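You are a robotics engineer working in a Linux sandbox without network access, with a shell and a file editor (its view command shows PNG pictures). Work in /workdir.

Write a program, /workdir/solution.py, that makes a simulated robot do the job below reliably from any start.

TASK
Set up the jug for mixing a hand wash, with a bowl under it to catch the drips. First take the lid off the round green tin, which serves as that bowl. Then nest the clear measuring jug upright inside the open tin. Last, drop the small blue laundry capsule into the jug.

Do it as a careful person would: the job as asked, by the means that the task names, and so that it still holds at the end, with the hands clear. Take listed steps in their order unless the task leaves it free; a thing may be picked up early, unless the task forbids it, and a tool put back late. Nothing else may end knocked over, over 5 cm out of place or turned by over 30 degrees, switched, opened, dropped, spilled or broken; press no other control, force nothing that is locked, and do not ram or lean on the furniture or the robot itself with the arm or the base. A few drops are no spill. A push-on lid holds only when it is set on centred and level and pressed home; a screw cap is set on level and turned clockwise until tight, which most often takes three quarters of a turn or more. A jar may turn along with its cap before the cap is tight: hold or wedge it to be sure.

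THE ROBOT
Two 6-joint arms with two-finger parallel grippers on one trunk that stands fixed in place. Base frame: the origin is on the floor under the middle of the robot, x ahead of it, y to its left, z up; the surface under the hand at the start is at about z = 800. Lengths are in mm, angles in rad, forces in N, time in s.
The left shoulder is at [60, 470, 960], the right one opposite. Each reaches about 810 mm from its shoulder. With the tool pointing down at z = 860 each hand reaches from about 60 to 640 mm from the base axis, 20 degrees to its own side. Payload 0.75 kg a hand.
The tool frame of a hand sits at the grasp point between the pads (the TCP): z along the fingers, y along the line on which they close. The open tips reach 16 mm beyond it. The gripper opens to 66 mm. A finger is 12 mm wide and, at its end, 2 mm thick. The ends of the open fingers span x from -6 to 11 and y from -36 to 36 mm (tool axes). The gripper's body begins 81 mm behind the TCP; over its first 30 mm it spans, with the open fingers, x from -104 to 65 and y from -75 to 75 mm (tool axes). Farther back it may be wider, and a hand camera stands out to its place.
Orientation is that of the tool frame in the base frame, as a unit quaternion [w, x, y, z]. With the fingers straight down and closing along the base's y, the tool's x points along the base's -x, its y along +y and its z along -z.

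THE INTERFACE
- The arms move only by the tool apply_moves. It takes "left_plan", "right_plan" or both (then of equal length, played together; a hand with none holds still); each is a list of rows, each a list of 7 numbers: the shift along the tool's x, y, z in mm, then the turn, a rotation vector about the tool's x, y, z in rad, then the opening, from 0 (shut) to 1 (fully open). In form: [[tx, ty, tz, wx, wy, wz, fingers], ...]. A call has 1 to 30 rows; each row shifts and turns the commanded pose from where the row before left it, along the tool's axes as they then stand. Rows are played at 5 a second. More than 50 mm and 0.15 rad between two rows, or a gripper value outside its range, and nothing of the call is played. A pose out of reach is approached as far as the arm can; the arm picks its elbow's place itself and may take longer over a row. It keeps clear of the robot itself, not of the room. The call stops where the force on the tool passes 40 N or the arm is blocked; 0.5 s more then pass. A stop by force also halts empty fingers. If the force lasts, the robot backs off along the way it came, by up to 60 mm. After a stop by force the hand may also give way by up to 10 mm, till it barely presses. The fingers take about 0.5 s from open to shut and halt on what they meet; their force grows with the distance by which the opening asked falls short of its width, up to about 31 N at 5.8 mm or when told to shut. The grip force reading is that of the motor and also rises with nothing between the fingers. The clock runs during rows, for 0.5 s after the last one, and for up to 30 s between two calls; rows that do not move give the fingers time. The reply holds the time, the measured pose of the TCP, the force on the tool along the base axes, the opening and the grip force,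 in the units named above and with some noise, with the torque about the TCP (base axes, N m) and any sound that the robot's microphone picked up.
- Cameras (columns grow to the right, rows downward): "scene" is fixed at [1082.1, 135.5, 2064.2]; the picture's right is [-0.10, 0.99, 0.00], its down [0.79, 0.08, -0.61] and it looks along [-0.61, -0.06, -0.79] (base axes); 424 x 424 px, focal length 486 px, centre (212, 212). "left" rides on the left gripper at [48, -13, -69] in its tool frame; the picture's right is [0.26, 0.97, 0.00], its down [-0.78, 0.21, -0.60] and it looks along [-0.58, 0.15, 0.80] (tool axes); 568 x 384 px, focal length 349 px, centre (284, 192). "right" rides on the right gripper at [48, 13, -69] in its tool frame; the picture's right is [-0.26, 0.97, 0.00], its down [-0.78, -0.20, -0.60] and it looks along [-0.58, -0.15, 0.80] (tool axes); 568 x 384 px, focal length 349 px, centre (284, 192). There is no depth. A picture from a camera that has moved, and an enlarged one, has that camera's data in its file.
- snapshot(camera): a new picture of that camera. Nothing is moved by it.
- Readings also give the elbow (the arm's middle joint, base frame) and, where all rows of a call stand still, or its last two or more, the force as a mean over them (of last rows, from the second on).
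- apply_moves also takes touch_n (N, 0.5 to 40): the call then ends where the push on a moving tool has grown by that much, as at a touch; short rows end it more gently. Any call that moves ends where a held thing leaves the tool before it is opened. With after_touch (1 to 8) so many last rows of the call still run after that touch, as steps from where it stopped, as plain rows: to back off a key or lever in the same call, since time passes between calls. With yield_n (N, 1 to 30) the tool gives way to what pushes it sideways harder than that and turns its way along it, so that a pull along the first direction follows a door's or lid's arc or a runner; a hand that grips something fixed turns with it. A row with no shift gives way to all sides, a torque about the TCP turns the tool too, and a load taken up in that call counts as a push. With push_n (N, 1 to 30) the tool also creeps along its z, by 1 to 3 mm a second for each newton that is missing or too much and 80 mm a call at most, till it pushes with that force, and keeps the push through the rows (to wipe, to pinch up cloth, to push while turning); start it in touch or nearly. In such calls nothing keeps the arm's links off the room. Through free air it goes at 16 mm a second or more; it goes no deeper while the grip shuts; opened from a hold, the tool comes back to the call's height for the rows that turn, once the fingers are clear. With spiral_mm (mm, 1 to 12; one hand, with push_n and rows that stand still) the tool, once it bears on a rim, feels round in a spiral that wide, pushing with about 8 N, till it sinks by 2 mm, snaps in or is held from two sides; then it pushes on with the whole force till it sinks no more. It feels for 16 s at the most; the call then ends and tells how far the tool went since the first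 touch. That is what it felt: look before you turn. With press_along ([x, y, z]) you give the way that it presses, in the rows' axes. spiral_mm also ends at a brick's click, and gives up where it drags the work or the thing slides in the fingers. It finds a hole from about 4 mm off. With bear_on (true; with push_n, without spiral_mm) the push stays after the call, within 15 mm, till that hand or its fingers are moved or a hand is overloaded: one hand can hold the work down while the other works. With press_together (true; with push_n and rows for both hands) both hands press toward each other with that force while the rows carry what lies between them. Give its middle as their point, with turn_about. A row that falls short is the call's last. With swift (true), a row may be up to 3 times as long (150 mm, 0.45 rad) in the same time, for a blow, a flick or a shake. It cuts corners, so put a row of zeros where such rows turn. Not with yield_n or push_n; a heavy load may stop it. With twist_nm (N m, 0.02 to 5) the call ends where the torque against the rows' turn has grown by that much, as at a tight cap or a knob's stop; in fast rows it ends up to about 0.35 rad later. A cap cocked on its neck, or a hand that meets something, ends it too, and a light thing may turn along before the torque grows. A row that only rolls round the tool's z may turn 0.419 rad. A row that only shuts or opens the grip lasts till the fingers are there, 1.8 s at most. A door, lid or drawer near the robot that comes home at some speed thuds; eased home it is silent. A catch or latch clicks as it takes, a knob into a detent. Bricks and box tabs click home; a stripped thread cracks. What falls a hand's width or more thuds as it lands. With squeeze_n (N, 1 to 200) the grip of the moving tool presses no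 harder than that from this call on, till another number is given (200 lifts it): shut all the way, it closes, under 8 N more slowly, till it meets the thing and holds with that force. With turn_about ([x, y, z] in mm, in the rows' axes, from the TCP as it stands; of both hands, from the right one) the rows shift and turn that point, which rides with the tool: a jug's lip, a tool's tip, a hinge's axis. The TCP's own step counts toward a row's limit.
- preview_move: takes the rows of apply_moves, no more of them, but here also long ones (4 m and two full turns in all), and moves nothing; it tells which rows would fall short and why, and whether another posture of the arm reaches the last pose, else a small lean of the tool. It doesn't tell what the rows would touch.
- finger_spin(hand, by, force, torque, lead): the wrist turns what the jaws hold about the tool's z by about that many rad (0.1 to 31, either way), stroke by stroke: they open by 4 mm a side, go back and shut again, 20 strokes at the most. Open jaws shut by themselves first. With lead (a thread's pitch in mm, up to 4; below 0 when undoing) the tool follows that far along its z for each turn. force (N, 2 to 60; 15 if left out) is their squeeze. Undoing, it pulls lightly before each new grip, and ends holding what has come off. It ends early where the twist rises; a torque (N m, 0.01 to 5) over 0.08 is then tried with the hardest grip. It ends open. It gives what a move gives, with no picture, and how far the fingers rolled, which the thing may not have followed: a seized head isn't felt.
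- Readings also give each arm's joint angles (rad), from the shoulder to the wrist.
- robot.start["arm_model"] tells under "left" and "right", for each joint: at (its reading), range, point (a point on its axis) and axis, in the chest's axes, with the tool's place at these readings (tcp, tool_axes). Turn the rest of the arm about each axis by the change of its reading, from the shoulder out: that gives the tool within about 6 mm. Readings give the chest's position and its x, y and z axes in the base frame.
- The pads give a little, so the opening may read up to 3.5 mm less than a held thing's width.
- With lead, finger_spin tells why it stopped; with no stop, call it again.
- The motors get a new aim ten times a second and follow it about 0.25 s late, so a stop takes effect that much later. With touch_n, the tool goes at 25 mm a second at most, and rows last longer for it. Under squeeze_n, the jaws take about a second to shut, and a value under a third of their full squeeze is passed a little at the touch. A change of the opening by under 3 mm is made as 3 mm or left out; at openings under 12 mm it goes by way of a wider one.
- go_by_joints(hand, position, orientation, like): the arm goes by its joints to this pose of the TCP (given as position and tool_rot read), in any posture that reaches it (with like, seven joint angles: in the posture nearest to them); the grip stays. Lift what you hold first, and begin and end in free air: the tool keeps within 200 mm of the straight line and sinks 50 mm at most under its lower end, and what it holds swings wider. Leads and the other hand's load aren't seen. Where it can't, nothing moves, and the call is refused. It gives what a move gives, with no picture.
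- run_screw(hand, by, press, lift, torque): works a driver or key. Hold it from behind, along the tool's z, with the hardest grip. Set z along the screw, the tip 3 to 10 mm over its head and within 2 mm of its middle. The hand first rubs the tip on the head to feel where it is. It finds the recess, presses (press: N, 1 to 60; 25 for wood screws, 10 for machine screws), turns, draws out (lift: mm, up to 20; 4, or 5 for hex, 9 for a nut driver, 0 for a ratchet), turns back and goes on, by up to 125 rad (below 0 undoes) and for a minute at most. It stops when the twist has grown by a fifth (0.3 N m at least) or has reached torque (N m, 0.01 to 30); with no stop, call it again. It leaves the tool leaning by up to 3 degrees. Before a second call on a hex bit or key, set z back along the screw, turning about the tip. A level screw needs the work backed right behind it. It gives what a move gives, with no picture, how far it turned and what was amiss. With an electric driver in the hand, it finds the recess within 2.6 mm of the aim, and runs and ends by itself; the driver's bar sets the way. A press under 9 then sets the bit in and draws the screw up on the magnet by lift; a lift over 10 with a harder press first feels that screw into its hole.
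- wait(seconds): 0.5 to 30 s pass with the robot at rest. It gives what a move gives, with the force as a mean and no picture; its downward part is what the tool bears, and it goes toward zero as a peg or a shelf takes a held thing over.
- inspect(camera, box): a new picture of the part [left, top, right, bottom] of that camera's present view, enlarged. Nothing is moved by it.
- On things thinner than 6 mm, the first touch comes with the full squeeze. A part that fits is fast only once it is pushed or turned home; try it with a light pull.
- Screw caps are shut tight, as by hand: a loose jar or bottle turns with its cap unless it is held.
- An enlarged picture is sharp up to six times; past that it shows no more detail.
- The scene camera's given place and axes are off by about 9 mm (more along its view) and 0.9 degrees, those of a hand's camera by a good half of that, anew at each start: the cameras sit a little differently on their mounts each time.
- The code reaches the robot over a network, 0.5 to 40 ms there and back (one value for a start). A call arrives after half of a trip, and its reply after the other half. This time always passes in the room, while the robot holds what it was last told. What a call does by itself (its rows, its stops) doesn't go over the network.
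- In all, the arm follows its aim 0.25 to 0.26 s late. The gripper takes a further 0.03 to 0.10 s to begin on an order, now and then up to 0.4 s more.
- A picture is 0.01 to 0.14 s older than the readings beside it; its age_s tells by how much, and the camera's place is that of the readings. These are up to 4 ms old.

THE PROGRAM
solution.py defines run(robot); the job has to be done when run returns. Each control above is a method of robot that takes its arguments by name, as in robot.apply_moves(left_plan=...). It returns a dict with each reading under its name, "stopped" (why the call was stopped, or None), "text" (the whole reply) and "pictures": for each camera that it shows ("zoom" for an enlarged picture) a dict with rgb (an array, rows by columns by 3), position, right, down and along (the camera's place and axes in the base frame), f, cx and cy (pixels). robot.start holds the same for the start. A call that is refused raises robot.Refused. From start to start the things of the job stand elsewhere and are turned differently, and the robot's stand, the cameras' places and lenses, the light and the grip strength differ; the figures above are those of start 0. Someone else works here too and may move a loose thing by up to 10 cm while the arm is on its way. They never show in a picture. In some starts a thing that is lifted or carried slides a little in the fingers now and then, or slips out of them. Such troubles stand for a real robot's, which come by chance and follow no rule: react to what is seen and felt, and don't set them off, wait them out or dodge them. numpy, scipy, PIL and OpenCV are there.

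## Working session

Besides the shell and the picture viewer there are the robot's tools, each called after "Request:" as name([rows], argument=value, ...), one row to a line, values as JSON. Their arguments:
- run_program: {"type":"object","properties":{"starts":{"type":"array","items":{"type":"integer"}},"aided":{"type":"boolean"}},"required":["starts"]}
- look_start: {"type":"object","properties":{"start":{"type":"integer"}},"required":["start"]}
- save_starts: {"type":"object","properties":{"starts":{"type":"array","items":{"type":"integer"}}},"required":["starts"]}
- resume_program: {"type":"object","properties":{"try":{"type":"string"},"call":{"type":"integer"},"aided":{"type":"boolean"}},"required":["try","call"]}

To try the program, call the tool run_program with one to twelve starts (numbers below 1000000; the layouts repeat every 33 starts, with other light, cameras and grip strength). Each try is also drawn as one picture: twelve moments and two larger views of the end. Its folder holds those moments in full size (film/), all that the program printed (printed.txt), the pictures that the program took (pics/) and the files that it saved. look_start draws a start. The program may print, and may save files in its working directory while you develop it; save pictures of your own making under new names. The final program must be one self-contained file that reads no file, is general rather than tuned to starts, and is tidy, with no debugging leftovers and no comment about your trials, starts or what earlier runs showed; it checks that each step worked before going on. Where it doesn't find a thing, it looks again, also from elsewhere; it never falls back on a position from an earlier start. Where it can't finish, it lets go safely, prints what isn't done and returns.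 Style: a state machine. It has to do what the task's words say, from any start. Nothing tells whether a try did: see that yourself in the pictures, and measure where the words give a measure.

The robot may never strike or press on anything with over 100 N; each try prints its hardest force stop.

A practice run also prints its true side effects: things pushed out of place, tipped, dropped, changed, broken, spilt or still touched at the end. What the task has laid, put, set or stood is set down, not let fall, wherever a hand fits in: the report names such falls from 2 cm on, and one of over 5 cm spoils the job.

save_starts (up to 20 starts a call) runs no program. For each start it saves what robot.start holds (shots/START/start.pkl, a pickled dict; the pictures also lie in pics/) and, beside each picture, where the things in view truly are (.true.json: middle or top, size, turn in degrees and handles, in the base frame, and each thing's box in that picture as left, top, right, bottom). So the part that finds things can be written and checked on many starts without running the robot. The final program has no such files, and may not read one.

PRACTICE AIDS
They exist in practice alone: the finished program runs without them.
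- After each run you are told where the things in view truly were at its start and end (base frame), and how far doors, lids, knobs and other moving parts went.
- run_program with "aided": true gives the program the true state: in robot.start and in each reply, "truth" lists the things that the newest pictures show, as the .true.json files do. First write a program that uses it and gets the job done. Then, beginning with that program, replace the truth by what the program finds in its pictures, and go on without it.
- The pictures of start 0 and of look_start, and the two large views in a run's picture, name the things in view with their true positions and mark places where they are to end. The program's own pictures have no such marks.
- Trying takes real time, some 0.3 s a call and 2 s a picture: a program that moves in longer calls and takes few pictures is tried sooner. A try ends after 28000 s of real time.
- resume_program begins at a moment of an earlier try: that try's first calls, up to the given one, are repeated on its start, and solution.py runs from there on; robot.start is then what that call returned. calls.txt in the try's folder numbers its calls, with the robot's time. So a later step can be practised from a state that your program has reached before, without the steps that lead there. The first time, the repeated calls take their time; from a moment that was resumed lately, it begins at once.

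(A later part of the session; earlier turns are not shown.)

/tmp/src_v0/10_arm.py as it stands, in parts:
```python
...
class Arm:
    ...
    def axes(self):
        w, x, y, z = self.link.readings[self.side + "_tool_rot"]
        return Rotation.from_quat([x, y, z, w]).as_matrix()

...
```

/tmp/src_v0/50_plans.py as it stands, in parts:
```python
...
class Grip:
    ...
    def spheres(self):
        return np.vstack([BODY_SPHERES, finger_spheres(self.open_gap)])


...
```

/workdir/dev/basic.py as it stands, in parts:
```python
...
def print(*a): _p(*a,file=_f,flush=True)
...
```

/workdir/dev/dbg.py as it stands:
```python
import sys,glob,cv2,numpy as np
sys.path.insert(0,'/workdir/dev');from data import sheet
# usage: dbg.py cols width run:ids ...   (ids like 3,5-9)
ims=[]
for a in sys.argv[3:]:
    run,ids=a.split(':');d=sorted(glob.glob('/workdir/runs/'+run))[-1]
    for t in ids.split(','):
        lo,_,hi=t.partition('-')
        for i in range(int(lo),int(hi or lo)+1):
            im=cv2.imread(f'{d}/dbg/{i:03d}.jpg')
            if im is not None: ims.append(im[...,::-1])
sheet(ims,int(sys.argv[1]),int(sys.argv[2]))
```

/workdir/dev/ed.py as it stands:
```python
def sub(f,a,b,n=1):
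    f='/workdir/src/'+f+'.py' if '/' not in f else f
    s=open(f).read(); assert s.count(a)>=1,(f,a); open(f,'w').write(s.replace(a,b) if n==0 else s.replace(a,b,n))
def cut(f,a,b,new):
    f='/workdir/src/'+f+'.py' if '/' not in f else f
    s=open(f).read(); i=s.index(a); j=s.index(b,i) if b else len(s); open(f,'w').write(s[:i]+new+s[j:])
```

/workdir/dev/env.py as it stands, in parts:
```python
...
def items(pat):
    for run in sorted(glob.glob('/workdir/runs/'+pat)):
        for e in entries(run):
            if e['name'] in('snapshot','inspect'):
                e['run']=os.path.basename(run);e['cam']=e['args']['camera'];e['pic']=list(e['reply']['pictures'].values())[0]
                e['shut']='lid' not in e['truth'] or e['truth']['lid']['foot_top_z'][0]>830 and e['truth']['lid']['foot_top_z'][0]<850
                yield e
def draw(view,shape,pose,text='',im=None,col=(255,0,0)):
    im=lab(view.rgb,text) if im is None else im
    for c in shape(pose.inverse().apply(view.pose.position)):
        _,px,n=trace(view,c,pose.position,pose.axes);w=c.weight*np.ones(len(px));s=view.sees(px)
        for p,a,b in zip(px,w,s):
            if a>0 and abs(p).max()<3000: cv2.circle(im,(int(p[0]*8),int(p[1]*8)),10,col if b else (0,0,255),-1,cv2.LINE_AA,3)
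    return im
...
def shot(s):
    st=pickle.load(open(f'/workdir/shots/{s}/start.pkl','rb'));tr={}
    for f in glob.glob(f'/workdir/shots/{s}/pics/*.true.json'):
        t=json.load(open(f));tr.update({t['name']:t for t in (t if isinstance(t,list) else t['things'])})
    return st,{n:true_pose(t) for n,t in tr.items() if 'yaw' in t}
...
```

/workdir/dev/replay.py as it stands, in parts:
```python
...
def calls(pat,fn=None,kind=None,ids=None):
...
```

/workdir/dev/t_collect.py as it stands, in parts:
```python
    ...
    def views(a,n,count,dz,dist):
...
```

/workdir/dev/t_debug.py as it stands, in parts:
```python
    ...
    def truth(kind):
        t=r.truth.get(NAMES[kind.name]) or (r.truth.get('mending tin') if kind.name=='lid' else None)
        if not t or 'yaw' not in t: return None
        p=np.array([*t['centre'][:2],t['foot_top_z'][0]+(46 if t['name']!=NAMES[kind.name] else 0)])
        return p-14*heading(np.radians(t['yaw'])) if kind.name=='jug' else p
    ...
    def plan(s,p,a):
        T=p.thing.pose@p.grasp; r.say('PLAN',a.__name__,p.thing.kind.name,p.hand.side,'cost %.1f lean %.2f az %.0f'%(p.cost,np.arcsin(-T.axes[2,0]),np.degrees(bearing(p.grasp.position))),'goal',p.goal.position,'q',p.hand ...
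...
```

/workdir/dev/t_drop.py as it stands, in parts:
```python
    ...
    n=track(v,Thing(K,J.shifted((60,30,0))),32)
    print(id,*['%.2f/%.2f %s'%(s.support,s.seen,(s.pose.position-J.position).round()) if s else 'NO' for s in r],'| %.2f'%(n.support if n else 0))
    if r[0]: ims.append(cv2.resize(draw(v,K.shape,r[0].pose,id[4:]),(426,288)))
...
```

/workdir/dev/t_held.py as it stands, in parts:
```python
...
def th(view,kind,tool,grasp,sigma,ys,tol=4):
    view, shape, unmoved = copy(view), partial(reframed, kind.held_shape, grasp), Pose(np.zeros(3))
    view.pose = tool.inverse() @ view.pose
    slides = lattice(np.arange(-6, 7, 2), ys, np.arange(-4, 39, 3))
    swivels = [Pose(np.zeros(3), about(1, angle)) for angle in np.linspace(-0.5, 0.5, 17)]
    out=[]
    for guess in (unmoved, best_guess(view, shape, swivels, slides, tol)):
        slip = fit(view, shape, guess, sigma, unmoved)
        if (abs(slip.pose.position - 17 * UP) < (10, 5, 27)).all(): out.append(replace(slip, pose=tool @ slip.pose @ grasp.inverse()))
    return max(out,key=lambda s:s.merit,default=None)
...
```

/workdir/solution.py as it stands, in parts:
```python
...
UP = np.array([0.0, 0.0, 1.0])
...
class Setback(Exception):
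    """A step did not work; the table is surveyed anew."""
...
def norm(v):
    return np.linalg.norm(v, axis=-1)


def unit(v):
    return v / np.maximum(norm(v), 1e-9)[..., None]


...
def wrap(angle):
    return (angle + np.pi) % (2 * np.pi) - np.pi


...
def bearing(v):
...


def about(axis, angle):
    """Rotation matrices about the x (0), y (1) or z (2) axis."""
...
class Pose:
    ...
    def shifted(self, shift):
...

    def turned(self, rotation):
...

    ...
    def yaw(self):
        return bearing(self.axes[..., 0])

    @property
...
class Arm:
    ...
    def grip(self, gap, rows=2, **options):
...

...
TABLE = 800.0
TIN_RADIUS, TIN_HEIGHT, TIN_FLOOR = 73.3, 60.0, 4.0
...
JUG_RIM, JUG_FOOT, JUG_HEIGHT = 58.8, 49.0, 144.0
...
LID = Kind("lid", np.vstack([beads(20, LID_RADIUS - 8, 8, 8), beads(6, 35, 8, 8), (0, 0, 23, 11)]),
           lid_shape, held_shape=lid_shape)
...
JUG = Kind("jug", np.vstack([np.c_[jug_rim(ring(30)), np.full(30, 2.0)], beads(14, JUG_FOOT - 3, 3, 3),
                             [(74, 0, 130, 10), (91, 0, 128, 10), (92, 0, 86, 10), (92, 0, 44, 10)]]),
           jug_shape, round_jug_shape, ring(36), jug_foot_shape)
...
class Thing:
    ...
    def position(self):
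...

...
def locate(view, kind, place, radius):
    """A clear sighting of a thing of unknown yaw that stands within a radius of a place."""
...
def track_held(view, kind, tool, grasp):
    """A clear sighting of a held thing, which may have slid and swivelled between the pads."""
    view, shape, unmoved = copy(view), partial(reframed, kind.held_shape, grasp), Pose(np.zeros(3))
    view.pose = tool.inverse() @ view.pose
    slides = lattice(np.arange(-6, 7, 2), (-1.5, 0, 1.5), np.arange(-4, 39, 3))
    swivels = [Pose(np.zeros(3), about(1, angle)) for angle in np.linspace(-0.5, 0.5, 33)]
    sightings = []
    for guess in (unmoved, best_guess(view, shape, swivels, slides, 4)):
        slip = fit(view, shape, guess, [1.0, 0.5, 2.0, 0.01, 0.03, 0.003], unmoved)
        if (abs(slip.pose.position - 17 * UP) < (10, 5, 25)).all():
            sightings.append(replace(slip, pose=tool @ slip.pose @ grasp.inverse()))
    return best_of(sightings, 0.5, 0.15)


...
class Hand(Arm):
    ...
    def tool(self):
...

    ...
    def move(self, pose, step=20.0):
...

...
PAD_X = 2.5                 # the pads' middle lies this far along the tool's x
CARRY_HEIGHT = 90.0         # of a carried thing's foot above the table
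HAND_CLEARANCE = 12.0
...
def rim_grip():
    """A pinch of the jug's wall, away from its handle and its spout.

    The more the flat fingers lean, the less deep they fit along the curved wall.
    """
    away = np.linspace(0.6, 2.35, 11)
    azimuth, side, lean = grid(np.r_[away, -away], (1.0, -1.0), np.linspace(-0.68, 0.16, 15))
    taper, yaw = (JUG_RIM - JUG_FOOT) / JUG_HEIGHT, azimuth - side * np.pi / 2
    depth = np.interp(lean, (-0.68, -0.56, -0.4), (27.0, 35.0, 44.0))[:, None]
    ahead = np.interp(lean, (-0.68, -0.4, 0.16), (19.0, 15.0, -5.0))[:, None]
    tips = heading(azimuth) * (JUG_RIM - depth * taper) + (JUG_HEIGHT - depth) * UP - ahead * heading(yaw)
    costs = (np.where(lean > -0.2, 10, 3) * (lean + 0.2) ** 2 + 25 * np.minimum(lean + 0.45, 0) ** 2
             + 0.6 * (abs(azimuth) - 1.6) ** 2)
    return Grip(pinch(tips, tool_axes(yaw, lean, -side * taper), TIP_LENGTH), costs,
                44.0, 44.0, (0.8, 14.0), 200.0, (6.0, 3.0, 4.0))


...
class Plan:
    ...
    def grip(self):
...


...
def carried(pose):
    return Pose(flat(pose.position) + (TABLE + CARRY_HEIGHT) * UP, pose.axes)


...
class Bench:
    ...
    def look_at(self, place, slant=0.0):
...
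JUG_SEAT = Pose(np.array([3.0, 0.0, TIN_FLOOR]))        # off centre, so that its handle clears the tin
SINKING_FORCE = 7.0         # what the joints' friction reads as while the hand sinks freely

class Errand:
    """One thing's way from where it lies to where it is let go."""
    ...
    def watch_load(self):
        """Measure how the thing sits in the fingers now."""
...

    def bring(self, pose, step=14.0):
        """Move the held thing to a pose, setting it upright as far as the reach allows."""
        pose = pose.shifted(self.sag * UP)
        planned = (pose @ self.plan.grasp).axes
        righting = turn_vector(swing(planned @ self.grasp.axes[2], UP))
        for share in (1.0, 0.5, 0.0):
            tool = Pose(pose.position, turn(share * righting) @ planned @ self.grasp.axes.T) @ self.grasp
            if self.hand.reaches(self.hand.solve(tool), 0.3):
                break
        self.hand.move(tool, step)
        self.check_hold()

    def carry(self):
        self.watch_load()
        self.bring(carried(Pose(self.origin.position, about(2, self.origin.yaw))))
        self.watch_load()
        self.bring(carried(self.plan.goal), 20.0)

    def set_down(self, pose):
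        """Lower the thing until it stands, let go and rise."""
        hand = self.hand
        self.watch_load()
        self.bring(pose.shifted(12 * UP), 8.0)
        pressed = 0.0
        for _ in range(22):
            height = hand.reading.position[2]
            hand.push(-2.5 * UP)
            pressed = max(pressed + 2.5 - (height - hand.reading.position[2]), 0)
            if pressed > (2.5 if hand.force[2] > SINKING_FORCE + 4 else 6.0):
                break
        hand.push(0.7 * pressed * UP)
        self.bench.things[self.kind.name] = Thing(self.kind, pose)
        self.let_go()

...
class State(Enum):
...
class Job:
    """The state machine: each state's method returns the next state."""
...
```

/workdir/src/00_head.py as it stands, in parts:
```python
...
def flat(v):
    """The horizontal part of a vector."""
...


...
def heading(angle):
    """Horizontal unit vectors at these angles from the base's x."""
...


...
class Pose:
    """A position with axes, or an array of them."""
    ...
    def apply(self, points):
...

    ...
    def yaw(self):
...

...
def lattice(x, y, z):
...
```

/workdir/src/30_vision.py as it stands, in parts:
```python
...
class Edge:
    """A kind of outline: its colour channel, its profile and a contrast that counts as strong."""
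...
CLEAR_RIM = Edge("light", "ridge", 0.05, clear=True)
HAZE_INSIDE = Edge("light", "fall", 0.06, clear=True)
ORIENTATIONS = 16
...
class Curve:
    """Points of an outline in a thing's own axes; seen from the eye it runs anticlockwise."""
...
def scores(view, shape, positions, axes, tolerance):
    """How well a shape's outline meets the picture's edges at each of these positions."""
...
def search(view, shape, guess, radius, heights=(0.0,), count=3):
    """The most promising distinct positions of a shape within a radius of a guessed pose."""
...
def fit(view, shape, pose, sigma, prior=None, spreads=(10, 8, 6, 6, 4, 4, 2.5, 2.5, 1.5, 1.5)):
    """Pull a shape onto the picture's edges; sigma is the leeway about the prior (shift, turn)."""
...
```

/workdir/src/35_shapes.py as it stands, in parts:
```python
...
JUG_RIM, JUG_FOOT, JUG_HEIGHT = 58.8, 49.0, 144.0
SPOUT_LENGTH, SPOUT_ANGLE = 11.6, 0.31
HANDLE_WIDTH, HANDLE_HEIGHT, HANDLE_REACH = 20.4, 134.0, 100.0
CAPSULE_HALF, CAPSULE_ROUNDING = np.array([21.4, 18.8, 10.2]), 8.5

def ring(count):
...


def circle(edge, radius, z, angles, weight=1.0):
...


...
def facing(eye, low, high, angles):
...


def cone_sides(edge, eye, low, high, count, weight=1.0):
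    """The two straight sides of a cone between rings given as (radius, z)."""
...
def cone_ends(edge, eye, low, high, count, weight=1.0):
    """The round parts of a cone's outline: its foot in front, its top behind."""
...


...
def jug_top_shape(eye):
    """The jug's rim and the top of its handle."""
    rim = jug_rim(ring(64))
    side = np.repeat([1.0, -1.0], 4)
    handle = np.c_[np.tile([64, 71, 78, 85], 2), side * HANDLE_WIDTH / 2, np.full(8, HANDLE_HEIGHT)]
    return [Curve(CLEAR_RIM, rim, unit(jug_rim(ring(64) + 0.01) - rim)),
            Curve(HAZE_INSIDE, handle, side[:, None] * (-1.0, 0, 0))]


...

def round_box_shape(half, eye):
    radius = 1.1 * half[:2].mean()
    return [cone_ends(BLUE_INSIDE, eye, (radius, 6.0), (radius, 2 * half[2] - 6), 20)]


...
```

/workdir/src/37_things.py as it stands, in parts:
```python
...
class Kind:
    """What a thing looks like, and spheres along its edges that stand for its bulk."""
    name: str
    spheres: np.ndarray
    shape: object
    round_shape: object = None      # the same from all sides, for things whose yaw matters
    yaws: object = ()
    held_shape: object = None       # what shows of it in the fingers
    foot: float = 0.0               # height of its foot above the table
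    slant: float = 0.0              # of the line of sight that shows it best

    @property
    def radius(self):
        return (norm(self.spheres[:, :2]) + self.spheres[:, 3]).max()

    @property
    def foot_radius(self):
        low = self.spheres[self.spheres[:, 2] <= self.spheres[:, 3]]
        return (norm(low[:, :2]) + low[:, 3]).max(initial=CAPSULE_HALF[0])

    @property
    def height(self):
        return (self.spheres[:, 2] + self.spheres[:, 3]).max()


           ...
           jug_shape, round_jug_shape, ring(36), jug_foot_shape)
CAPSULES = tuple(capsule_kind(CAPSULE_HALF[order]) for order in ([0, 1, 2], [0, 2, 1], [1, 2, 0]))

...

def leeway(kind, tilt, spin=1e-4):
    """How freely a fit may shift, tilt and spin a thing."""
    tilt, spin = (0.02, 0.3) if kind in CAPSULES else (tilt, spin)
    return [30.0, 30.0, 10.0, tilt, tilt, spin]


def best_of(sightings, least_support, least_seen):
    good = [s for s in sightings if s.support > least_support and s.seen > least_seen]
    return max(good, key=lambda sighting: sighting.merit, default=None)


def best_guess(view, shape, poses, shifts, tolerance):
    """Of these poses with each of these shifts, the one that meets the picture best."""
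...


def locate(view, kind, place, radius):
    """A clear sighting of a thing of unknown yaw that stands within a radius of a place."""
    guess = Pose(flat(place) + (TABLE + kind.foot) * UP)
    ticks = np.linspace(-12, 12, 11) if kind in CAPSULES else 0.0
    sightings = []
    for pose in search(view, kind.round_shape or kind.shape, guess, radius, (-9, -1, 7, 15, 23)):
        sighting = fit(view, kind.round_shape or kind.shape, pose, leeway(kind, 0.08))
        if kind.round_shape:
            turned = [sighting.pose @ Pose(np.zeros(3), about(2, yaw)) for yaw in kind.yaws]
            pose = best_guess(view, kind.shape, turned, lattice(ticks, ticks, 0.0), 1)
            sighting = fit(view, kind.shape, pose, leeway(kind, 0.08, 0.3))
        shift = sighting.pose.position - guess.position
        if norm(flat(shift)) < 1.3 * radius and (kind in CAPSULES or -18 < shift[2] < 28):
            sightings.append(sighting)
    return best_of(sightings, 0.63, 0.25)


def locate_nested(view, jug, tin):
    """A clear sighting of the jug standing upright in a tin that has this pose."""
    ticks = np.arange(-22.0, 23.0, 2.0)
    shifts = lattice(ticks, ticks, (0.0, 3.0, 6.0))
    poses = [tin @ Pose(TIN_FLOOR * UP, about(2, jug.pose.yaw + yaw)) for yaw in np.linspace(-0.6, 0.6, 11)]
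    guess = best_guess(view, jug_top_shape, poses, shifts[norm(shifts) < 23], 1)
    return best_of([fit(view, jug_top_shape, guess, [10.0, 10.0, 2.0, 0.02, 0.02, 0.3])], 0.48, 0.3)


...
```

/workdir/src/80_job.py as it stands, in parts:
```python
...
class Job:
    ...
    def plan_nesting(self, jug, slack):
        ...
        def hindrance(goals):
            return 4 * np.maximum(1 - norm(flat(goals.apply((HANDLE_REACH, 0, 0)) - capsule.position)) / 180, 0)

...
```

```bash
cd /workdir/dev && cat > /tmp/x.py <<'E'
from ed import *
sub('37_things','(-1.5, 0, 1.5), np.arange(-4, 39, 3))','np.arange(-6, 7, 3), np.arange(-4, 39, 3))')
sub('37_things','np.linspace(-0.5, 0.5, 33)]','np.linspace(-0.5, 0.5, 17)]')
sub('37_things','[1.0, 0.5, 2.0, 0.01, 0.03, 0.003]','[1.0, 0.5, 4.0, 0.025, 0.04, 0.05]')
sub('37_things','(10, 5, 25)','(10, 5, 27)')
sub('50_plans','(19.0, 15.0, -5.0)','(14.0, 10.0, -5.0)')
sub('50_plans','CARRY_HEIGHT = 90.0 ','CARRY_HEIGHT = 95.0 ')
sub('00_head','''        return bearing(self.axes[..., 0])
''','''        """The bearing of its x axis once it is swung upright."""
        m = self.axes
        return np.arctan2(m[..., 1, 0] - m[..., 0, 1], m[..., 0, 0] + m[..., 1, 1])
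''')
cut('70_errand','    def carry(self):','    def set_down','''    def carry(self):
        """Bring the thing over its goal, with a look at it before it comes over what stands there."""
        start, goal = carried(self.origin), carried(self.plan.goal)
        way = goal.position - start.position
        share = 1 - LAST_LEG / max(norm(way), 1.0)
        halt = start.shifted(share * way).turned(about(2, share * wrap(goal.yaw - start.yaw)))
        for pose in (start, halt, goal) if share > 0.25 else (start, goal):
            self.watch_load()
            self.bring(pose, 16.0)

''')
sub('70_errand','SINKING_FORCE = 7.0','LAST_LEG = TIN_RADIUS + JUG_FOOT + 15\nSINKING_FORCE = 7.0')
sub('70_errand','def bring(self, pose, step=14.0)','def bring(self, pose, step)')
sub('50_plans','(TABLE + CARRY_HEIGHT) * UP, pose.axes)','(TABLE + CARRY_HEIGHT) * UP, about(2, pose.yaw))')
E
python3 - < /tmp/x.py
cat > t_inject.py <<'E'


def dev_hook(r,after):
    """drop a thing on purpose: inject.json maps 'tinx,tiny' -> [name, distance from the tin, stop after the next survey]"""
    import json
    t=r.truth.get('mending tin'); spec=json.load(open('/workdir/dev/inject.json')).get('%d,%d'%tuple(t['centre'][:2])) if t else None
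    if not spec: return
    name,dist,halt=spec; done=[]; c0=Errand.carry
    def carry(s):
        if done or s.kind.name!=name: return c0(s)
        done.append(1); h=s.hand; a,b=carried(s.origin),carried(s.plan.goal); s.bring(a,16.); u=unit(b.position-a.position)
        s.bring(b.shifted(-(dist+8)*u) if name=='jug' else a.shifted((dist-8)*u),16.)
        h.opening=(h.gap+10)/66
        try: h.move(h.tool.shifted(16*u),8.)
        except Setback: pass
        h.move(h.tool.shifted(30*UP)); h.grip(0.); raise Setback('injected drop')
    Errand.carry=carry
    if halt:
        def sv(s):
            if not done: return s0(s)
            s.bench.look_at(s.bench.things['tin'].position,0.5)
            for sl,d in ((0,(25,-20,0)),(.35,(-20,0,0)),(.7,(0,20,0))):
                s.bench.look_at(np.array(r.truth['measuring jug' if name=='jug' else 'lid']['centre'])+d,sl)
                locate(s.bench.views[-1],JUG if name=='jug' else LID,np.array(r.truth['measuring jug' if name=='jug' else 'lid']['centre'])+d,130.)
            r.say('TRUTH',spec,r.truth['measuring jug' if name=='jug' else 'lid']); s.undone=[]; return State.END
        s0=Job.survey; Job.survey=sv
E
cat > inject.py <<'E'
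from env import *
spec=eval(sys.argv[1]);json.dump({'%d,%d'%tuple(shot(s%33)[1]['mending tin'].position[:2]):v for s,v in spec.items()},open('/workdir/dev/inject.json','w'))
E
python3 inject.py "{165:['jug',35,1],167:['jug',50,1],173:['jug',65,1],178:['jug',80,1],182:['jug',95,1],184:['jug',110,1],194:['jug',60,1],197:['jug',100,1],189:['lid',35,1],193:['lid',100,1]}"; cd ..; cat src/*.py dev/t_debug.py dev/t_inject.py > solution.py
```

```text
(no output)
```

Request:
run_program(starts=[165,167,173,178,182,184,194,197,189,193], aided=true)

```text
start 165: the program ran to its end; ended at 128 s after 87 calls; force stops 0; side effects: measuring jug tipped; picture: runs/020_start165/film.png
truly, at the start (base frame, mm): mending tin middle [370.0, -344.0, 830.0], turned -90.0 degrees; measuring jug middle [317.0, -125.0, 872.0], turned 135.0 degrees; laundry capsule middle [485.0, -98.0, 809.0], turned 50.0 degrees; lid middle [370.0, -344.0, 863.0], turned -90.0 degrees; chevron reflector middle [554.0, -430.0, 800.0], its own corners [[527.0, -392.0, 800.0], [527.0, -468.0, 800.0], [590.0, -430.0, 800.0], [590.0, -430.0, 800.0]], 100% lying open; reflector strip middle [570.0, 460.0, 800.0], its own corners [[563.0, 531.0, 800.0], [553.0, 391.0, 800.0], [578.0, 389.0, 800.0], [588.0, 529.0, 800.0]], 100% lying open
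truly, at the end (base frame, mm): mending tin middle [371.0, -345.0, 830.0], turned -90.0 degrees; measuring jug middle [353.0, -358.0, 896.0], turned 153.0 degrees; laundry capsule middle [485.0, -98.0, 809.0], turned 50.0 degrees; lid middle [423.0, -528.0, 817.0], turned -86.0 degrees; chevron reflector middle [554.0, -430.0, 800.0], its own corners [[527.0, -392.0, 800.0], [527.0, -468.0, 800.0], [590.0, -430.0, 800.0], [590.0, -430.0, 800.0]], 100% lying open; pressing cloth middle [463.0, 699.0, 801.0], its own corners [[296.0, 816.0, 801.0], [300.0, 592.0, 801.0], [620.0, 591.0, 801.0], [616.0, 815.0, 801.0]], 100% lying open
NEST_JUG: injected drop

start 167: the program ran to its end; ended at 148 s after 90 calls; force stops 0; side effects: none; picture: runs/020_start167/film.png
truly, at the start (base frame, mm): mending tin middle [370.0, -174.0, 830.0], turned -90.0 degrees; measuring jug middle [307.0, 17.0, 872.0], turned 6.0 degrees; laundry capsule middle [474.0, 30.0, 809.0], turned 61.0 degrees; lid middle [370.0, -174.0, 863.0], turned -90.0 degrees; thread spool middle [470.0, 226.0, 821.0], turned -90.0 degrees
truly, at the end (base frame, mm): mending tin middle [371.0, -175.0, 830.0], turned -90.0 degrees; measuring jug middle [374.0, -118.0, 932.0], turned -5.0 degrees; laundry capsule middle [474.0, 30.0, 809.0], turned 61.0 degrees; lid middle [373.0, -370.0, 817.0], turned -98.0 degrees
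NEST_JUG: injected drop

start 173: the program ran to its end; ended at 127 s after 84 calls; force stops 0; side effects: measuring jug tipped; picture: runs/020_start173/film.png
truly, at the start (base frame, mm): mending tin middle [370.0, -299.0, 830.0], turned -90.0 degrees; measuring jug middle [352.0, -126.0, 872.0], turned -1.0 degrees; laundry capsule middle [499.0, -115.0, 809.0], turned -87.0 degrees; lid middle [370.0, -299.0, 863.0], turned -90.0 degrees; chevron reflector middle [554.0, -430.0, 800.0], its own corners [[527.0, -392.0, 800.0], [527.0, -468.0, 800.0], [590.0, -430.0, 800.0], [590.0, -430.0, 800.0]], 100% lying open; reflector strip middle [570.0, 460.0, 800.0], its own corners [[563.0, 531.0, 800.0], [553.0, 391.0, 800.0], [578.0, 389.0, 800.0], [588.0, 529.0, 800.0]], 100% lying open
truly, at the end (base frame, mm): mending tin middle [370.0, -299.0, 830.0], turned -90.0 degrees; measuring jug middle [341.0, -27.0, 848.0], turned 20.0 degrees; laundry capsule middle [499.0, -115.0, 809.0], turned -87.0 degrees; thread spool middle [470.0, 101.0, 821.0], turned -90.0 degrees; pressing cloth middle [463.0, 699.0, 801.0], its own corners [[296.0, 816.0, 801.0], [300.0, 592.0, 801.0], [620.0, 591.0, 801.0], [616.0, 815.0, 801.0]], 100% lying open
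NEST_JUG: injected drop

start 178: the program ran to its end; ended at 134 s after 86 calls; force stops 0; side effects: measuring jug tipped; picture: runs/020_start178/film.png
truly, at the start (base frame, mm): mending tin middle [370.0, -276.0, 830.0], turned -90.0 degrees; measuring jug middle [326.0, 0.0, 872.0], turned 8.0 degrees; laundry capsule middle [525.0, -136.0, 809.0], turned -3.0 degrees; lid middle [370.0, -276.0, 863.0], turned -90.0 degrees; chevron reflector middle [554.0, -330.0, 800.0], its own corners [[527.0, -292.0, 800.0], [527.0, -368.0, 800.0], [590.0, -330.0, 800.0], [590.0, -330.0, 800.0]], 100% lying open
truly, at the end (base frame, mm): mending tin middle [371.0, -277.0, 830.0], turned -90.0 degrees; measuring jug middle [372.0, 11.0, 851.0], turned 22.0 degrees; laundry capsule middle [525.0, -136.0, 809.0], turned -3.0 degrees; thread spool middle [470.0, 124.0, 821.0], turned -90.0 degrees; chevron reflector middle [554.0, -330.0, 800.0], its own corners [[527.0, -292.0, 800.0], [527.0, -368.0, 800.0], [590.0, -330.0, 800.0], [590.0, -330.0, 800.0]], 100% lying open
truly, parts that move: dial turns from 0 (shut) to 355 (open) degrees: 0 at the start, 0 to 0 on the way, 0 at the end
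NEST_JUG: injected drop

start 182: the program ran to its end; ended at 130 s after 86 calls; force stops 0; side effects: measuring jug tipped; measuring jug is still touched; picture: runs/020_start182/film.png
truly, at the start (base frame, mm): mending tin middle [370.0, -325.0, 830.0], turned -90.0 degrees; measuring jug middle [322.0, 6.0, 872.0], turned 120.0 degrees; laundry capsule middle [538.0, -150.0, 809.0], turned 76.0 degrees; lid middle [370.0, -325.0, 863.0], turned -90.0 degrees; chevron reflector middle [554.0, -430.0, 800.0], its own corners [[527.0, -392.0, 800.0], [527.0, -468.0, 800.0], [590.0, -430.0, 800.0], [590.0, -430.0, 800.0]], 100% lying open; reflector strip middle [570.0, 460.0, 800.0], its own corners [[563.0, 531.0, 800.0], [553.0, 391.0, 800.0], [578.0, 389.0, 800.0], [588.0, 529.0, 800.0]], 100% lying open
truly, at the end (base frame, mm): mending tin middle [370.0, -325.0, 830.0], turned -90.0 degrees; measuring jug middle [267.0, -52.0, 852.0], turned -152.0 degrees; laundry capsule middle [538.0, -150.0, 809.0], turned 76.0 degrees; thread spool middle [470.0, 75.0, 821.0], turned -90.0 degrees; pressing cloth middle [463.0, 699.0, 801.0], its own corners [[296.0, 816.0, 801.0], [300.0, 592.0, 801.0], [620.0, 591.0, 801.0], [616.0, 815.0, 801.0]], 100% lying open
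NEST_JUG: injected drop

start 184: the program ran to its end; ended at 149 s after 88 calls; force stops 0; side effects: measuring jug tipped; picture: runs/020_start184/film.png
truly, at the start (base frame, mm): mending tin middle [370.0, -265.0, 830.0], turned -90.0 degrees; measuring jug middle [330.0, 58.0, 872.0], turned -147.0 degrees; laundry capsule middle [519.0, -98.0, 809.0], turned -97.0 degrees; lid middle [370.0, -265.0, 863.0], turned -90.0 degrees; thread spool middle [470.0, 135.0, 821.0], turned -90.0 degrees; chevron reflector middle [554.0, -380.0, 800.0], its own corners [[527.0, -342.0, 800.0], [527.0, -418.0, 800.0], [590.0, -380.0, 800.0], [590.0, -380.0, 800.0]], 100% lying open
truly, at the end (base frame, mm): mending tin middle [370.0, -268.0, 830.0], turned -90.0 degrees; measuring jug middle [348.0, -39.0, 848.0], turned 179.0 degrees; laundry capsule middle [519.0, -98.0, 809.0], turned -97.0 degrees; thread spool middle [470.0, 135.0, 821.0], turned -90.0 degrees; lid middle [390.0, -462.0, 817.0], turned -88.0 degrees
truly, parts that move: dial turns from 0 (shut) to 355 (open) degrees: 0 at the start, 0 to 0 on the way, 0 at the end
NEST_JUG: injected drop

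start 194: the program ran to its end; ended at 136 s after 86 calls; force stops 0; side effects: measuring jug tipped; picture: runs/020_start194/film.png
truly, at the start (base frame, mm): mending tin middle [370.0, -210.0, 830.0], turned -90.0 degrees; measuring jug middle [309.0, 68.0, 872.0], turned -177.0 degrees; laundry capsule middle [516.0, -226.0, 809.0], turned 14.0 degrees; lid middle [370.0, -210.0, 863.0], turned -90.0 degrees; chevron reflector middle [554.0, -330.0, 800.0], its own corners [[527.0, -292.0, 800.0], [527.0, -368.0, 800.0], [590.0, -330.0, 800.0], [590.0, -330.0, 800.0]], 100% lying open
truly, at the end (base frame, mm): mending tin middle [371.0, -210.0, 830.0], turned -90.0 degrees; measuring jug middle [245.0, 0.0, 840.0], turned 175.0 degrees; laundry capsule middle [516.0, -226.0, 809.0], turned 14.0 degrees; lid middle [393.0, -411.0, 817.0], turned -86.0 degrees
NEST_JUG: injected drop

start 197: the program ran to its end; ended at 129 s after 83 calls; force stops 0; side effects: measuring jug tipped; measuring jug is still touched; picture: runs/020_start197/film.png
truly, at the start (base frame, mm): mending tin middle [320.0, -303.0, 830.0], turned -90.0 degrees; measuring jug middle [283.0, -59.0, 872.0], turned -96.0 degrees; laundry capsule middle [485.0, -107.0, 809.0], turned 30.0 degrees; lid middle [320.0, -303.0, 863.0], turned -90.0 degrees; chevron reflector middle [504.0, -430.0, 800.0], its own corners [[477.0, -392.0, 800.0], [477.0, -468.0, 800.0], [540.0, -430.0, 800.0], [540.0, -430.0, 800.0]], 100% lying open; reflector strip middle [520.0, 460.0, 800.0], its own corners [[513.0, 531.0, 800.0], [503.0, 391.0, 800.0], [528.0, 389.0, 800.0], [538.0, 529.0, 800.0]], 100% lying open; pressing cloth middle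 [413.0, 699.0, 801.0], its own corners [[246.0, 816.0, 801.0], [250.0, 592.0, 801.0], [570.0, 591.0, 801.0], [566.0, 815.0, 801.0]], 100% lying open
truly, at the end (base frame, mm): mending tin middle [319.0, -306.0, 830.0], turned -90.0 degrees; measuring jug middle [219.0, -37.0, 853.0], turned -175.0 degrees; laundry capsule middle [485.0, -107.0, 809.0], turned 30.0 degrees; pressing cloth middle [413.0, 699.0, 801.0], its own corners [[246.0, 816.0, 801.0], [250.0, 592.0, 801.0], [570.0, 591.0, 801.0], [566.0, 815.0, 801.0]], 100% lying open; lid middle [340.0, -504.0, 817.0], turned -94.0 degrees; reflector strip middle [520.0, 460.0, 800.0], its own corners [[513.0, 531.0, 800.0], [503.0, 391.0, 800.0], [528.0, 389.0, 800.0], [538.0, 529.0, 800.0]], 100% lying open; thread spool middle [420.0, 97.0, 821.0], turned -90.0 degrees
NEST_JUG: injected drop

start 189: the program ran to its end; ended at 72 s after 47 calls; force stops 0; side effects: none; picture: runs/020_start189/film.png
truly, at the start (base frame, mm): mending tin middle [420.0, -248.0, 830.0], turned -90.0 degrees; measuring jug middle [376.0, 47.0, 872.0], turned 128.0 degrees; laundry capsule middle [569.0, -213.0, 809.0], turned -73.0 degrees; lid middle [420.0, -248.0, 863.0], turned -90.0 degrees
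truly, at the end (base frame, mm): mending tin middle [420.0, -248.0, 830.0], turned -90.0 degrees; measuring jug middle [376.0, 47.0, 872.0], turned 128.0 degrees; laundry capsule middle [569.0, -213.0, 809.0], turned -73.0 degrees; lid middle [430.0, -285.0, 871.0], turned -94.0 degrees; chevron reflector middle [604.0, -430.0, 800.0], its own corners [[577.0, -392.0, 800.0], [577.0, -468.0, 800.0], [640.0, -430.0, 800.0], [640.0, -430.0, 800.0]], 100% lying open
OPEN_TIN: injected drop

start 193: the program ran to its end; ended at 88 s after 50 calls; force stops 0; side effects: none; picture: runs/020_start193/film.png
truly, at the start (base frame, mm): mending tin middle [370.0, -84.0, 830.0], turned -90.0 degrees; measuring jug middle [364.0, 247.0, 872.0], turned 78.0 degrees; laundry capsule middle [495.0, 103.0, 809.0], turned 77.0 degrees; lid middle [370.0, -84.0, 863.0], turned -90.0 degrees; thread spool middle [470.0, 316.0, 821.0], turned -90.0 degrees
truly, at the end (base frame, mm): mending tin middle [369.0, -85.0, 830.0], turned -90.0 degrees; measuring jug middle [364.0, 247.0, 872.0], turned 78.0 degrees; laundry capsule middle [495.0, 103.0, 809.0], turned 77.0 degrees; lid middle [432.0, -155.0, 851.0], turned -89.0 degrees; thread spool middle [470.0, 316.0, 821.0], turned -90.0 degrees; pressing cloth middle [463.0, 699.0, 801.0], its own corners [[296.0, 816.0, 801.0], [300.0, 592.0, 801.0], [620.0, 591.0, 801.0], [616.0, 815.0, 801.0]], 100% lying open
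OPEN_TIN: injected drop
```

```bash
cd /workdir && grep TRUTH runs/020*/out.txt | sed "s/.*start//; s/.out.txt//; s/'name.*'centre'//; s/'size': [^]]*], //; s/\.0//g" | cut -c1-170; grep "PRINT" runs/020*/out.txt | sed 's/.*start//; s/.out.txt//; s/ PRINT.*//' | tr '\n' ' '; A=""; for s in 165 167 173 178 182 184 194 197 189 193; do n=$(ls runs/020_start$s/dbg/*.jpg | tail -2 | head -1); A="$A 020_start$s:$((10#$(basename $n .jpg)))"; done; python3 dev/dbg.py 4 390 $A
```

```text
165:87 TRUTH ['jug', 35, 1] {: [353, -358, 896], 'yaw': 153, 'tilt': 43, 'foot_top_z': [774, 1017], 'handles': [[288, -330, 935]]}
167:90 TRUTH ['jug', 50, 1] {: [374, -118, 932], 'yaw': -5, 'tilt': 0, 'foot_top_z': [860, 1005], 'handles': [[454, -125, 940]]}
173:84 TRUTH ['jug', 65, 1] {: [341, -27, 848], 'yaw': 20, 'tilt': 86, 'foot_top_z': [751, 946], 'handles': [[406, 4, 813]]}
178:86 TRUTH ['jug', 80, 1] {: [372, 11, 851], 'yaw': 22, 'tilt': 86, 'foot_top_z': [771, 932], 'handles': [[443, 47, 836]]}
182:86 TRUTH ['jug', 95, 1] {: [267, -52, 852], 'yaw': -152, 'tilt': 86, 'foot_top_z': [776, 929], 'handles': [[193, -83, 842]]}
184:88 TRUTH ['jug', 110, 1] {: [348, -39, 848], 'yaw': 179, 'tilt': 86, 'foot_top_z': [751, 946], 'handles': [[277, -30, 813]]}
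189:47 TRUTH ['lid', 35, 1] {: [430, -285, 871], 'yaw': -94, 'tilt': 14, 'foot_top_z': [831, 910], 'handles': [[431, -288, 883]]}
193:50 TRUTH ['lid', 100, 1] {: [432, -155, 851], 'yaw': -89, 'tilt': 29, 'foot_top_z': [785, 918], 'handles': [[437, -159, 862]]}
194:86 TRUTH ['jug', 60, 1] {: [245, 0, 840], 'yaw': 175, 'tilt': 86, 'foot_top_z': [739, 941], 'handles': [[226, 8, 761]]}
197:83 TRUTH ['jug', 100, 1] {: [219, -37, 853], 'yaw': -175, 'tilt': 86, 'foot_top_z': [781, 926], 'handles': [[139, -37, 847]]}
165:76 167:79 173:73 178:75 182:75 184:77 189:36 193:39 194:75 197:72 
```

View /workdir/v/a.png

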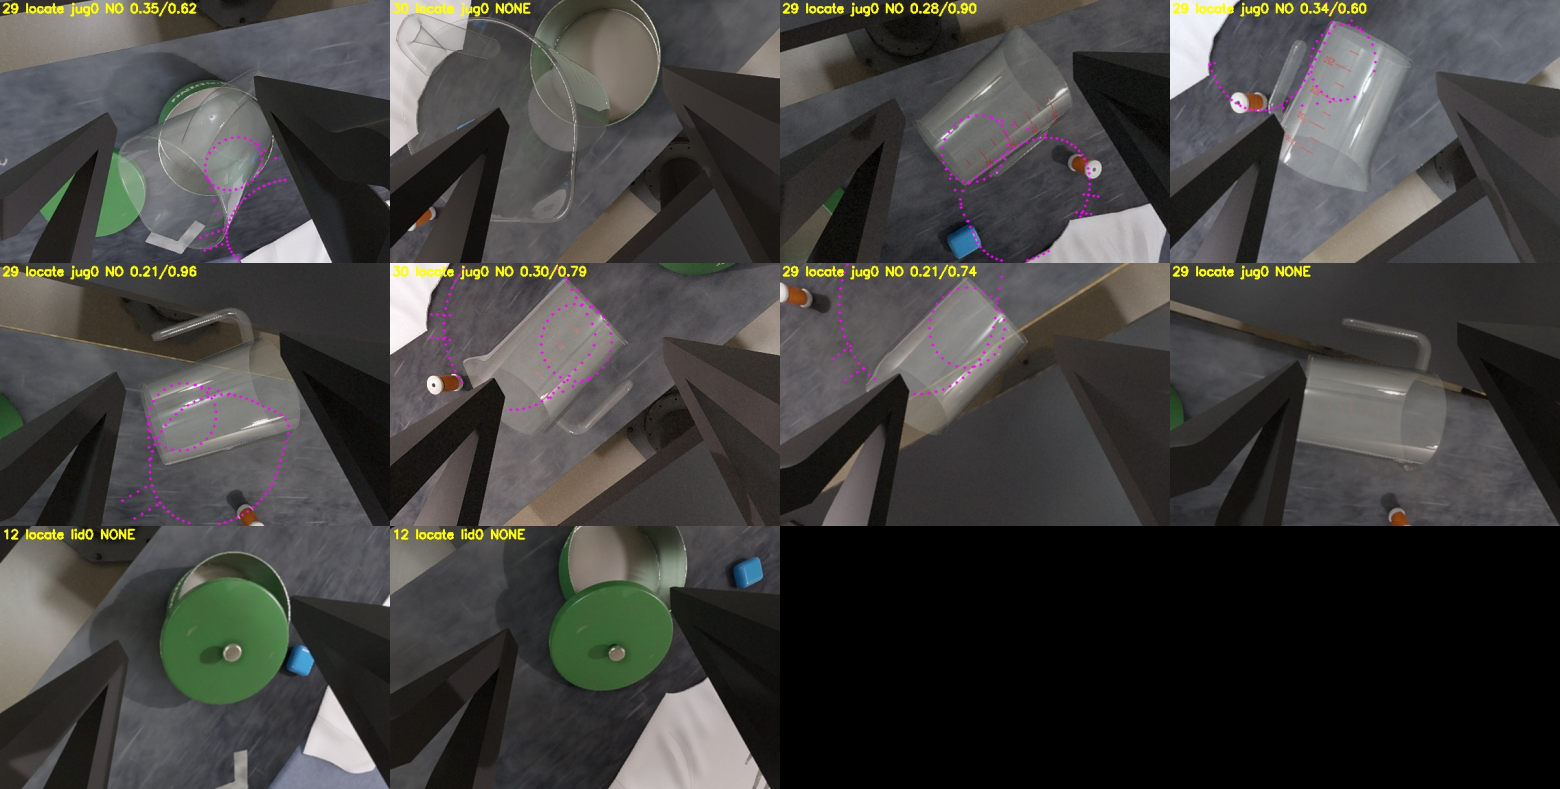

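```bash
cd /workdir/dev; cat > /tmp/x.py <<'E'
from ed import *
sub('35_shapes','''def round_box_shape''','''def tipped_body_shape(eye):
    """The jug's body from any side, without what tells its yaw."""
    low, high = (JUG_FOOT, 1.0), (JUG_RIM, JUG_HEIGHT)
    return [cone_ends(HAZE_INSIDE, eye, low, high, 44), cone_sides(HAZE_INSIDE, eye, low, high, 10, 1.4),
            circle(FAINT_RIM, JUG_RIM, JUG_HEIGHT, ring(32), 1.0 * facing(eye, low, high, ring(32)))]


def tipped_jug_shape(eye):
    low, high = (JUG_FOOT, 1.0), (JUG_RIM, JUG_HEIGHT)
    outward = heading(bearing(eye)[..., None] + np.repeat([1, -1], 8) * np.pi / 2)
    bar = (HANDLE_BAR, 0, 0) + HANDLE_HALF * unit(HANDLE_HALF * outward)
    bar[..., 2] = np.tile(np.linspace(48, 116, 8), 2)
    return [replace(jug_top_shape(eye)[0], edge=FAINT_RIM),
            circle(HAZE_INSIDE, JUG_FOOT, 1.0, ring(36), 1.0 * facing(eye, low, high, ring(36))),
            cone_sides(HAZE_INSIDE, eye, low, high, 10, 1.4),
            Curve(HAZE_INSIDE, bar, np.repeat([1, -1], 8)[:, None] * UP)]


def round_box_shape''')
sub('35_shapes','''HANDLE_WIDTH, HANDLE_HEIGHT, HANDLE_REACH = 20.4, 134.0, 100.0
''','''HANDLE_BAR, HANDLE_HALF, HANDLE_HEIGHT = 95.0, np.array([5.5, 10.2, 0.0]), 134.0
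''')
sub('35_shapes','side * HANDLE_WIDTH / 2','side * HANDLE_HALF[1]')
sub('80_job','HANDLE_REACH','HANDLE_BAR')
sub('30_vision','''HAZE_INSIDE =''','''FAINT_RIM = Edge("light", "any", 0.08, clear=True)
HAZE_INSIDE =''')
sub('37_things','''    slant: float = 0.0 ''','''    tilts: tuple = ()               # in which it may rest, if it does not stand level
    slant: float = 0.0 ''')
sub('37_things','''CAPSULES = tuple''','''TIPPED_LID = replace(LID, tilts=(0.0, 0.25, 0.5, 0.75))
TIPPED_JUG = replace(JUG, shape=tipped_jug_shape, round_shape=tipped_body_shape, tilts=tuple(np.arange(8) / 4))
CAPSULES = tuple''')
cut('37_things','def leeway','def best_of','''def leeway(kind, tilt, spin=1e-4):
    """How freely a fit may shift, tilt and spin a thing."""
    tilt, spin = (0.02, 0.3) if kind in CAPSULES else (2.5 * tilt,) * 2 if kind.tilts else (tilt, spin)
    return [30.0, 30.0, 10.0, tilt, tilt, spin]


''')
cut('37_things','def locate(view','def locate_nested','''def tipped_guesses(view, kind, place, radius):
    """The most promising poses of a thing that lies, leans or is propped up near a place."""
    ticks = np.arange(-radius, radius + 1, 9.0)
    shifts = lattice(ticks, ticks, (0.0, 28.0, 56.0))
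    shifts = shifts[norm(flat(shifts)) <= radius]
    poses, merits = [], []
    for tilt in kind.tilts:
        for azimuth in ring(1 + int(28 * np.sin(tilt))):
            axes = about(2, azimuth) @ about(0, tilt)
            lowest = (kind.spheres[:, :3] @ axes[2] - kind.spheres[:, 3]).min()
            positions = flat(place - axes[:, 2] * kind.height / 2) + (TABLE - lowest) * UP + shifts
            score = scores(view, kind.round_shape or kind.shape, positions, axes, 5)
            poses.append(Pose(positions[np.argmax(score)], axes))
            merits.append(score.max())
    return [poses[i] for i in np.argsort(merits)[-14:]]


def locate(view, kind, place, radius):
    """A clear sighting of a thing of unknown yaw within a radius of a place."""
    guess, round_shape = Pose(flat(place) + (TABLE + kind.foot) * UP), kind.round_shape or kind.shape
    if kind.tilts:
        poses = tipped_guesses(view, kind, place, radius)
    else:
        poses = search(view, round_shape, guess, radius, (-9, -1, 7, 15, 23))
    ticks = np.linspace(-12, 12, 11) if kind in CAPSULES else 0.0
    sightings = []
    for pose in poses:
        sighting = fit(view, round_shape, pose, leeway(kind, 0.08))
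        if kind.round_shape:
            turned = [sighting.pose @ Pose(np.zeros(3), about(2, yaw)) for yaw in kind.yaws]
            pose = best_guess(view, kind.shape, turned, lattice(ticks, ticks, 0.0), 2 if kind.tilts else 1)
            sighting = fit(view, kind.shape, pose, leeway(kind, 0.08, 0.3))
        shift = sighting.pose.position - guess.position
        stands = kind in CAPSULES or (-18 < shift[2] < 28 and sighting.pose.tilt < 0.16)
        if kind.tilts or (stands and norm(flat(shift)) < 1.3 * radius):
            sightings.append(sighting)
    return best_of(sightings, 0.63, 0.25)


''')
E
python3 - < /tmp/x.py
cat > t_tipped.py <<'E'
from replay import *
import env
b0=best_of;L={}
def best_of(ss,*a): L['s']=sorted(ss,key=lambda s:-s.merit);return L['s'][0] if ss else None
env.best_of=best_of;ims=[]
for pat in sys.argv[1:]:
  pat,_,ids=pat.partition(':')
  for id,v,fn,a,e in calls(pat,'locate',ids=eval('[%s]'%ids)):
    if a[0].name not in('jug','lid'): continue
    t=e['truth'].get('measuring jug' if a[0] is JUG else 'lid')
    if not t or not(t.get('tilt',0)>8 or t['foot_top_z'][0]>855): continue
    K=TIPPED_JUG if a[0] is JUG else TIPPED_LID;t0=time.time();s=locate(v,K,a[1],a[2])
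    err=lambda s:s.pose.apply((14,0,72) if K is TIPPED_JUG else (0,0,17))-t['centre']
    other=[o for o in L['s'] if norm(o.pose.position-s.pose.position)>25]
    print(id[9:],'%.2f/%.2f'%(s.support,s.seen),err(s).round(),'tilt %.0f/%d'%(np.degrees(s.pose.tilt),t['tilt']),'h %.0f'%norm(s.pose.apply((94,0,80) if K is TIPPED_JUG else (0,0,30))-t['handles'][0]-err(s)),'2nd %.2f'%(other[0].merit if other else 0),'%.0fs'%(time.time()-t0),flush=True)
    cv2.imwrite('/tmp/tip_%s.png'%id[9:].replace(':','_'),draw(v,K.shape,s.pose,id[9:])[...,::-1])
E
(python3 t_tipped.py '020_start1[67]*' 016_start113:68,79 018_start129:36,39 > /tmp/a.txt 2>&1 & python3 t_tipped.py '020_start1[89]*' > /tmp/b.txt 2>&1; wait; cat /tmp/a.txt /tmp/b.txt)
```

```text
165:28 0.76/0.80 [2. 1. 1.] tilt 44/43 h 1 2nd 0.57 8s
165:29 0.66/0.91 [ 1. -1.  2.] tilt 44/43 h 3 2nd 0.59 7s
165:30 0.70/0.94 [-4. -2.  4.] tilt 44/43 h 2 2nd 0.57 7s
167:29 0.75/0.70 [-28. -62. -24.] tilt 59/0 h 125 2nd 0.45 7s
167:30 0.67/0.68 [-4.  1. -1.] tilt 1/0 h 2 2nd 0.51 7s
167:31 0.57/0.73 [-22.  -7.   4.] tilt 3/0 h 151 2nd 0.57 7s
173:28 0.67/0.77 [-4. -1.  3.] tilt 88/86 h 4 2nd 0.53 7s
173:29 0.68/1.00 [-3.  0. -2.] tilt 86/86 h 4 2nd 0.62 7s
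173:30 0.67/1.00 [ 1.  2. -4.] tilt 87/86 h 9 2nd 0.55 7s
178:28 0.54/0.89 [ 3. 18.  3.] tilt 75/86 h 121 2nd 0.53 7s
178:29 0.64/0.82 [ 16. -26.  60.] tilt 98/86 h 128 2nd 0.60 7s
178:30 0.63/0.82 [ 17. -25.  31.] tilt 105/86 h 124 2nd 0.56 7s
113:68 0.80/0.89 [ 17.  17. -31.] tilt 21/44 h 125 2nd 0.72 7s
113:79 0.56/0.89 [ 29. -14.  -6.] tilt 83/44 h 125 2nd 0.54 2s
129:36 0.69/0.80 [6. 1. 1.] tilt 86/86 h 3 2nd 0.57 7s
129:39 0.73/0.92 [  2. -10. -14.] tilt 77/86 h 6 2nd 0.68 7s
182:28 0.64/0.81 [-1.  3. 12.] tilt 86/86 h 8 2nd 0.59 7s
182:29 0.67/0.93 [-3.  3. 17.] tilt 86/86 h 25 2nd 0.54 7s
182:30 0.69/0.99 [-3.  4. 12.] tilt 86/86 h 9 2nd 0.54 7s
184:29 0.69/0.90 [-5.  4. -3.] tilt 87/86 h 1 2nd 0.54 7s
184:30 0.72/0.93 [-4.  1.  1.] tilt 86/86 h 3 2nd 0.65 7s
184:31 0.62/0.78 [ 18. -35.  39.] tilt 9/86 h 150 2nd 0.61 7s
189:11 0.87/0.94 [ 1. -2.  4.] tilt 14/14 h 1 2nd 0.42 2s
189:12 0.75/0.99 [1. 1. 4.] tilt 14/14 h 1 2nd 0.00 2s
189:13 0.73/1.00 [2. 1. 2.] tilt 13/14 h 1 2nd 0.00 2s
193:11 0.93/0.93 [3. 1. 4.] tilt 28/29 h 1 2nd 0.00 2s
193:12 0.92/0.96 [4. 4. 6.] tilt 28/29 h 1 2nd 0.00 2s
193:13 0.88/1.00 [2. 6. 5.] tilt 29/29 h 1 2nd 0.00 2s
194:28 0.59/0.68 [ -4.  -0. -10.] tilt 85/86 h 19 2nd 0.55 7s
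194:29 0.66/0.91 [17.  8. -7.] tilt 85/86 h 86 2nd 0.51 7s
194:30 0.61/0.89 [  8.   8. -10.] tilt 84/86 h 10 2nd 0.54 7s
197:28 0.70/0.90 [  3.   0. -10.] tilt 88/86 h 14 2nd 0.63 7s
197:29 0.73/0.63 [ 41. -48.  45.] tilt 96/86 h 113 2nd 0.65 7s
197:30 0.66/0.86 [ 25. -34.  50.] tilt 99/86 h 107 2nd 0.65 7s
```

```bash
cd /workdir/dev && python3 - <<'E'
import cv2,numpy as np
n=['173_29','178_29','184_30','197_29','113_68','167_29']
I=[cv2.imread(f'/tmp/tip_{k}.png')[:,40:-40] for k in n]
cv2.imwrite('/workdir/v/a.png',np.vstack([np.hstack(I[:3]),np.hstack(I[3:])]))
E
```

```text
(no output)
```

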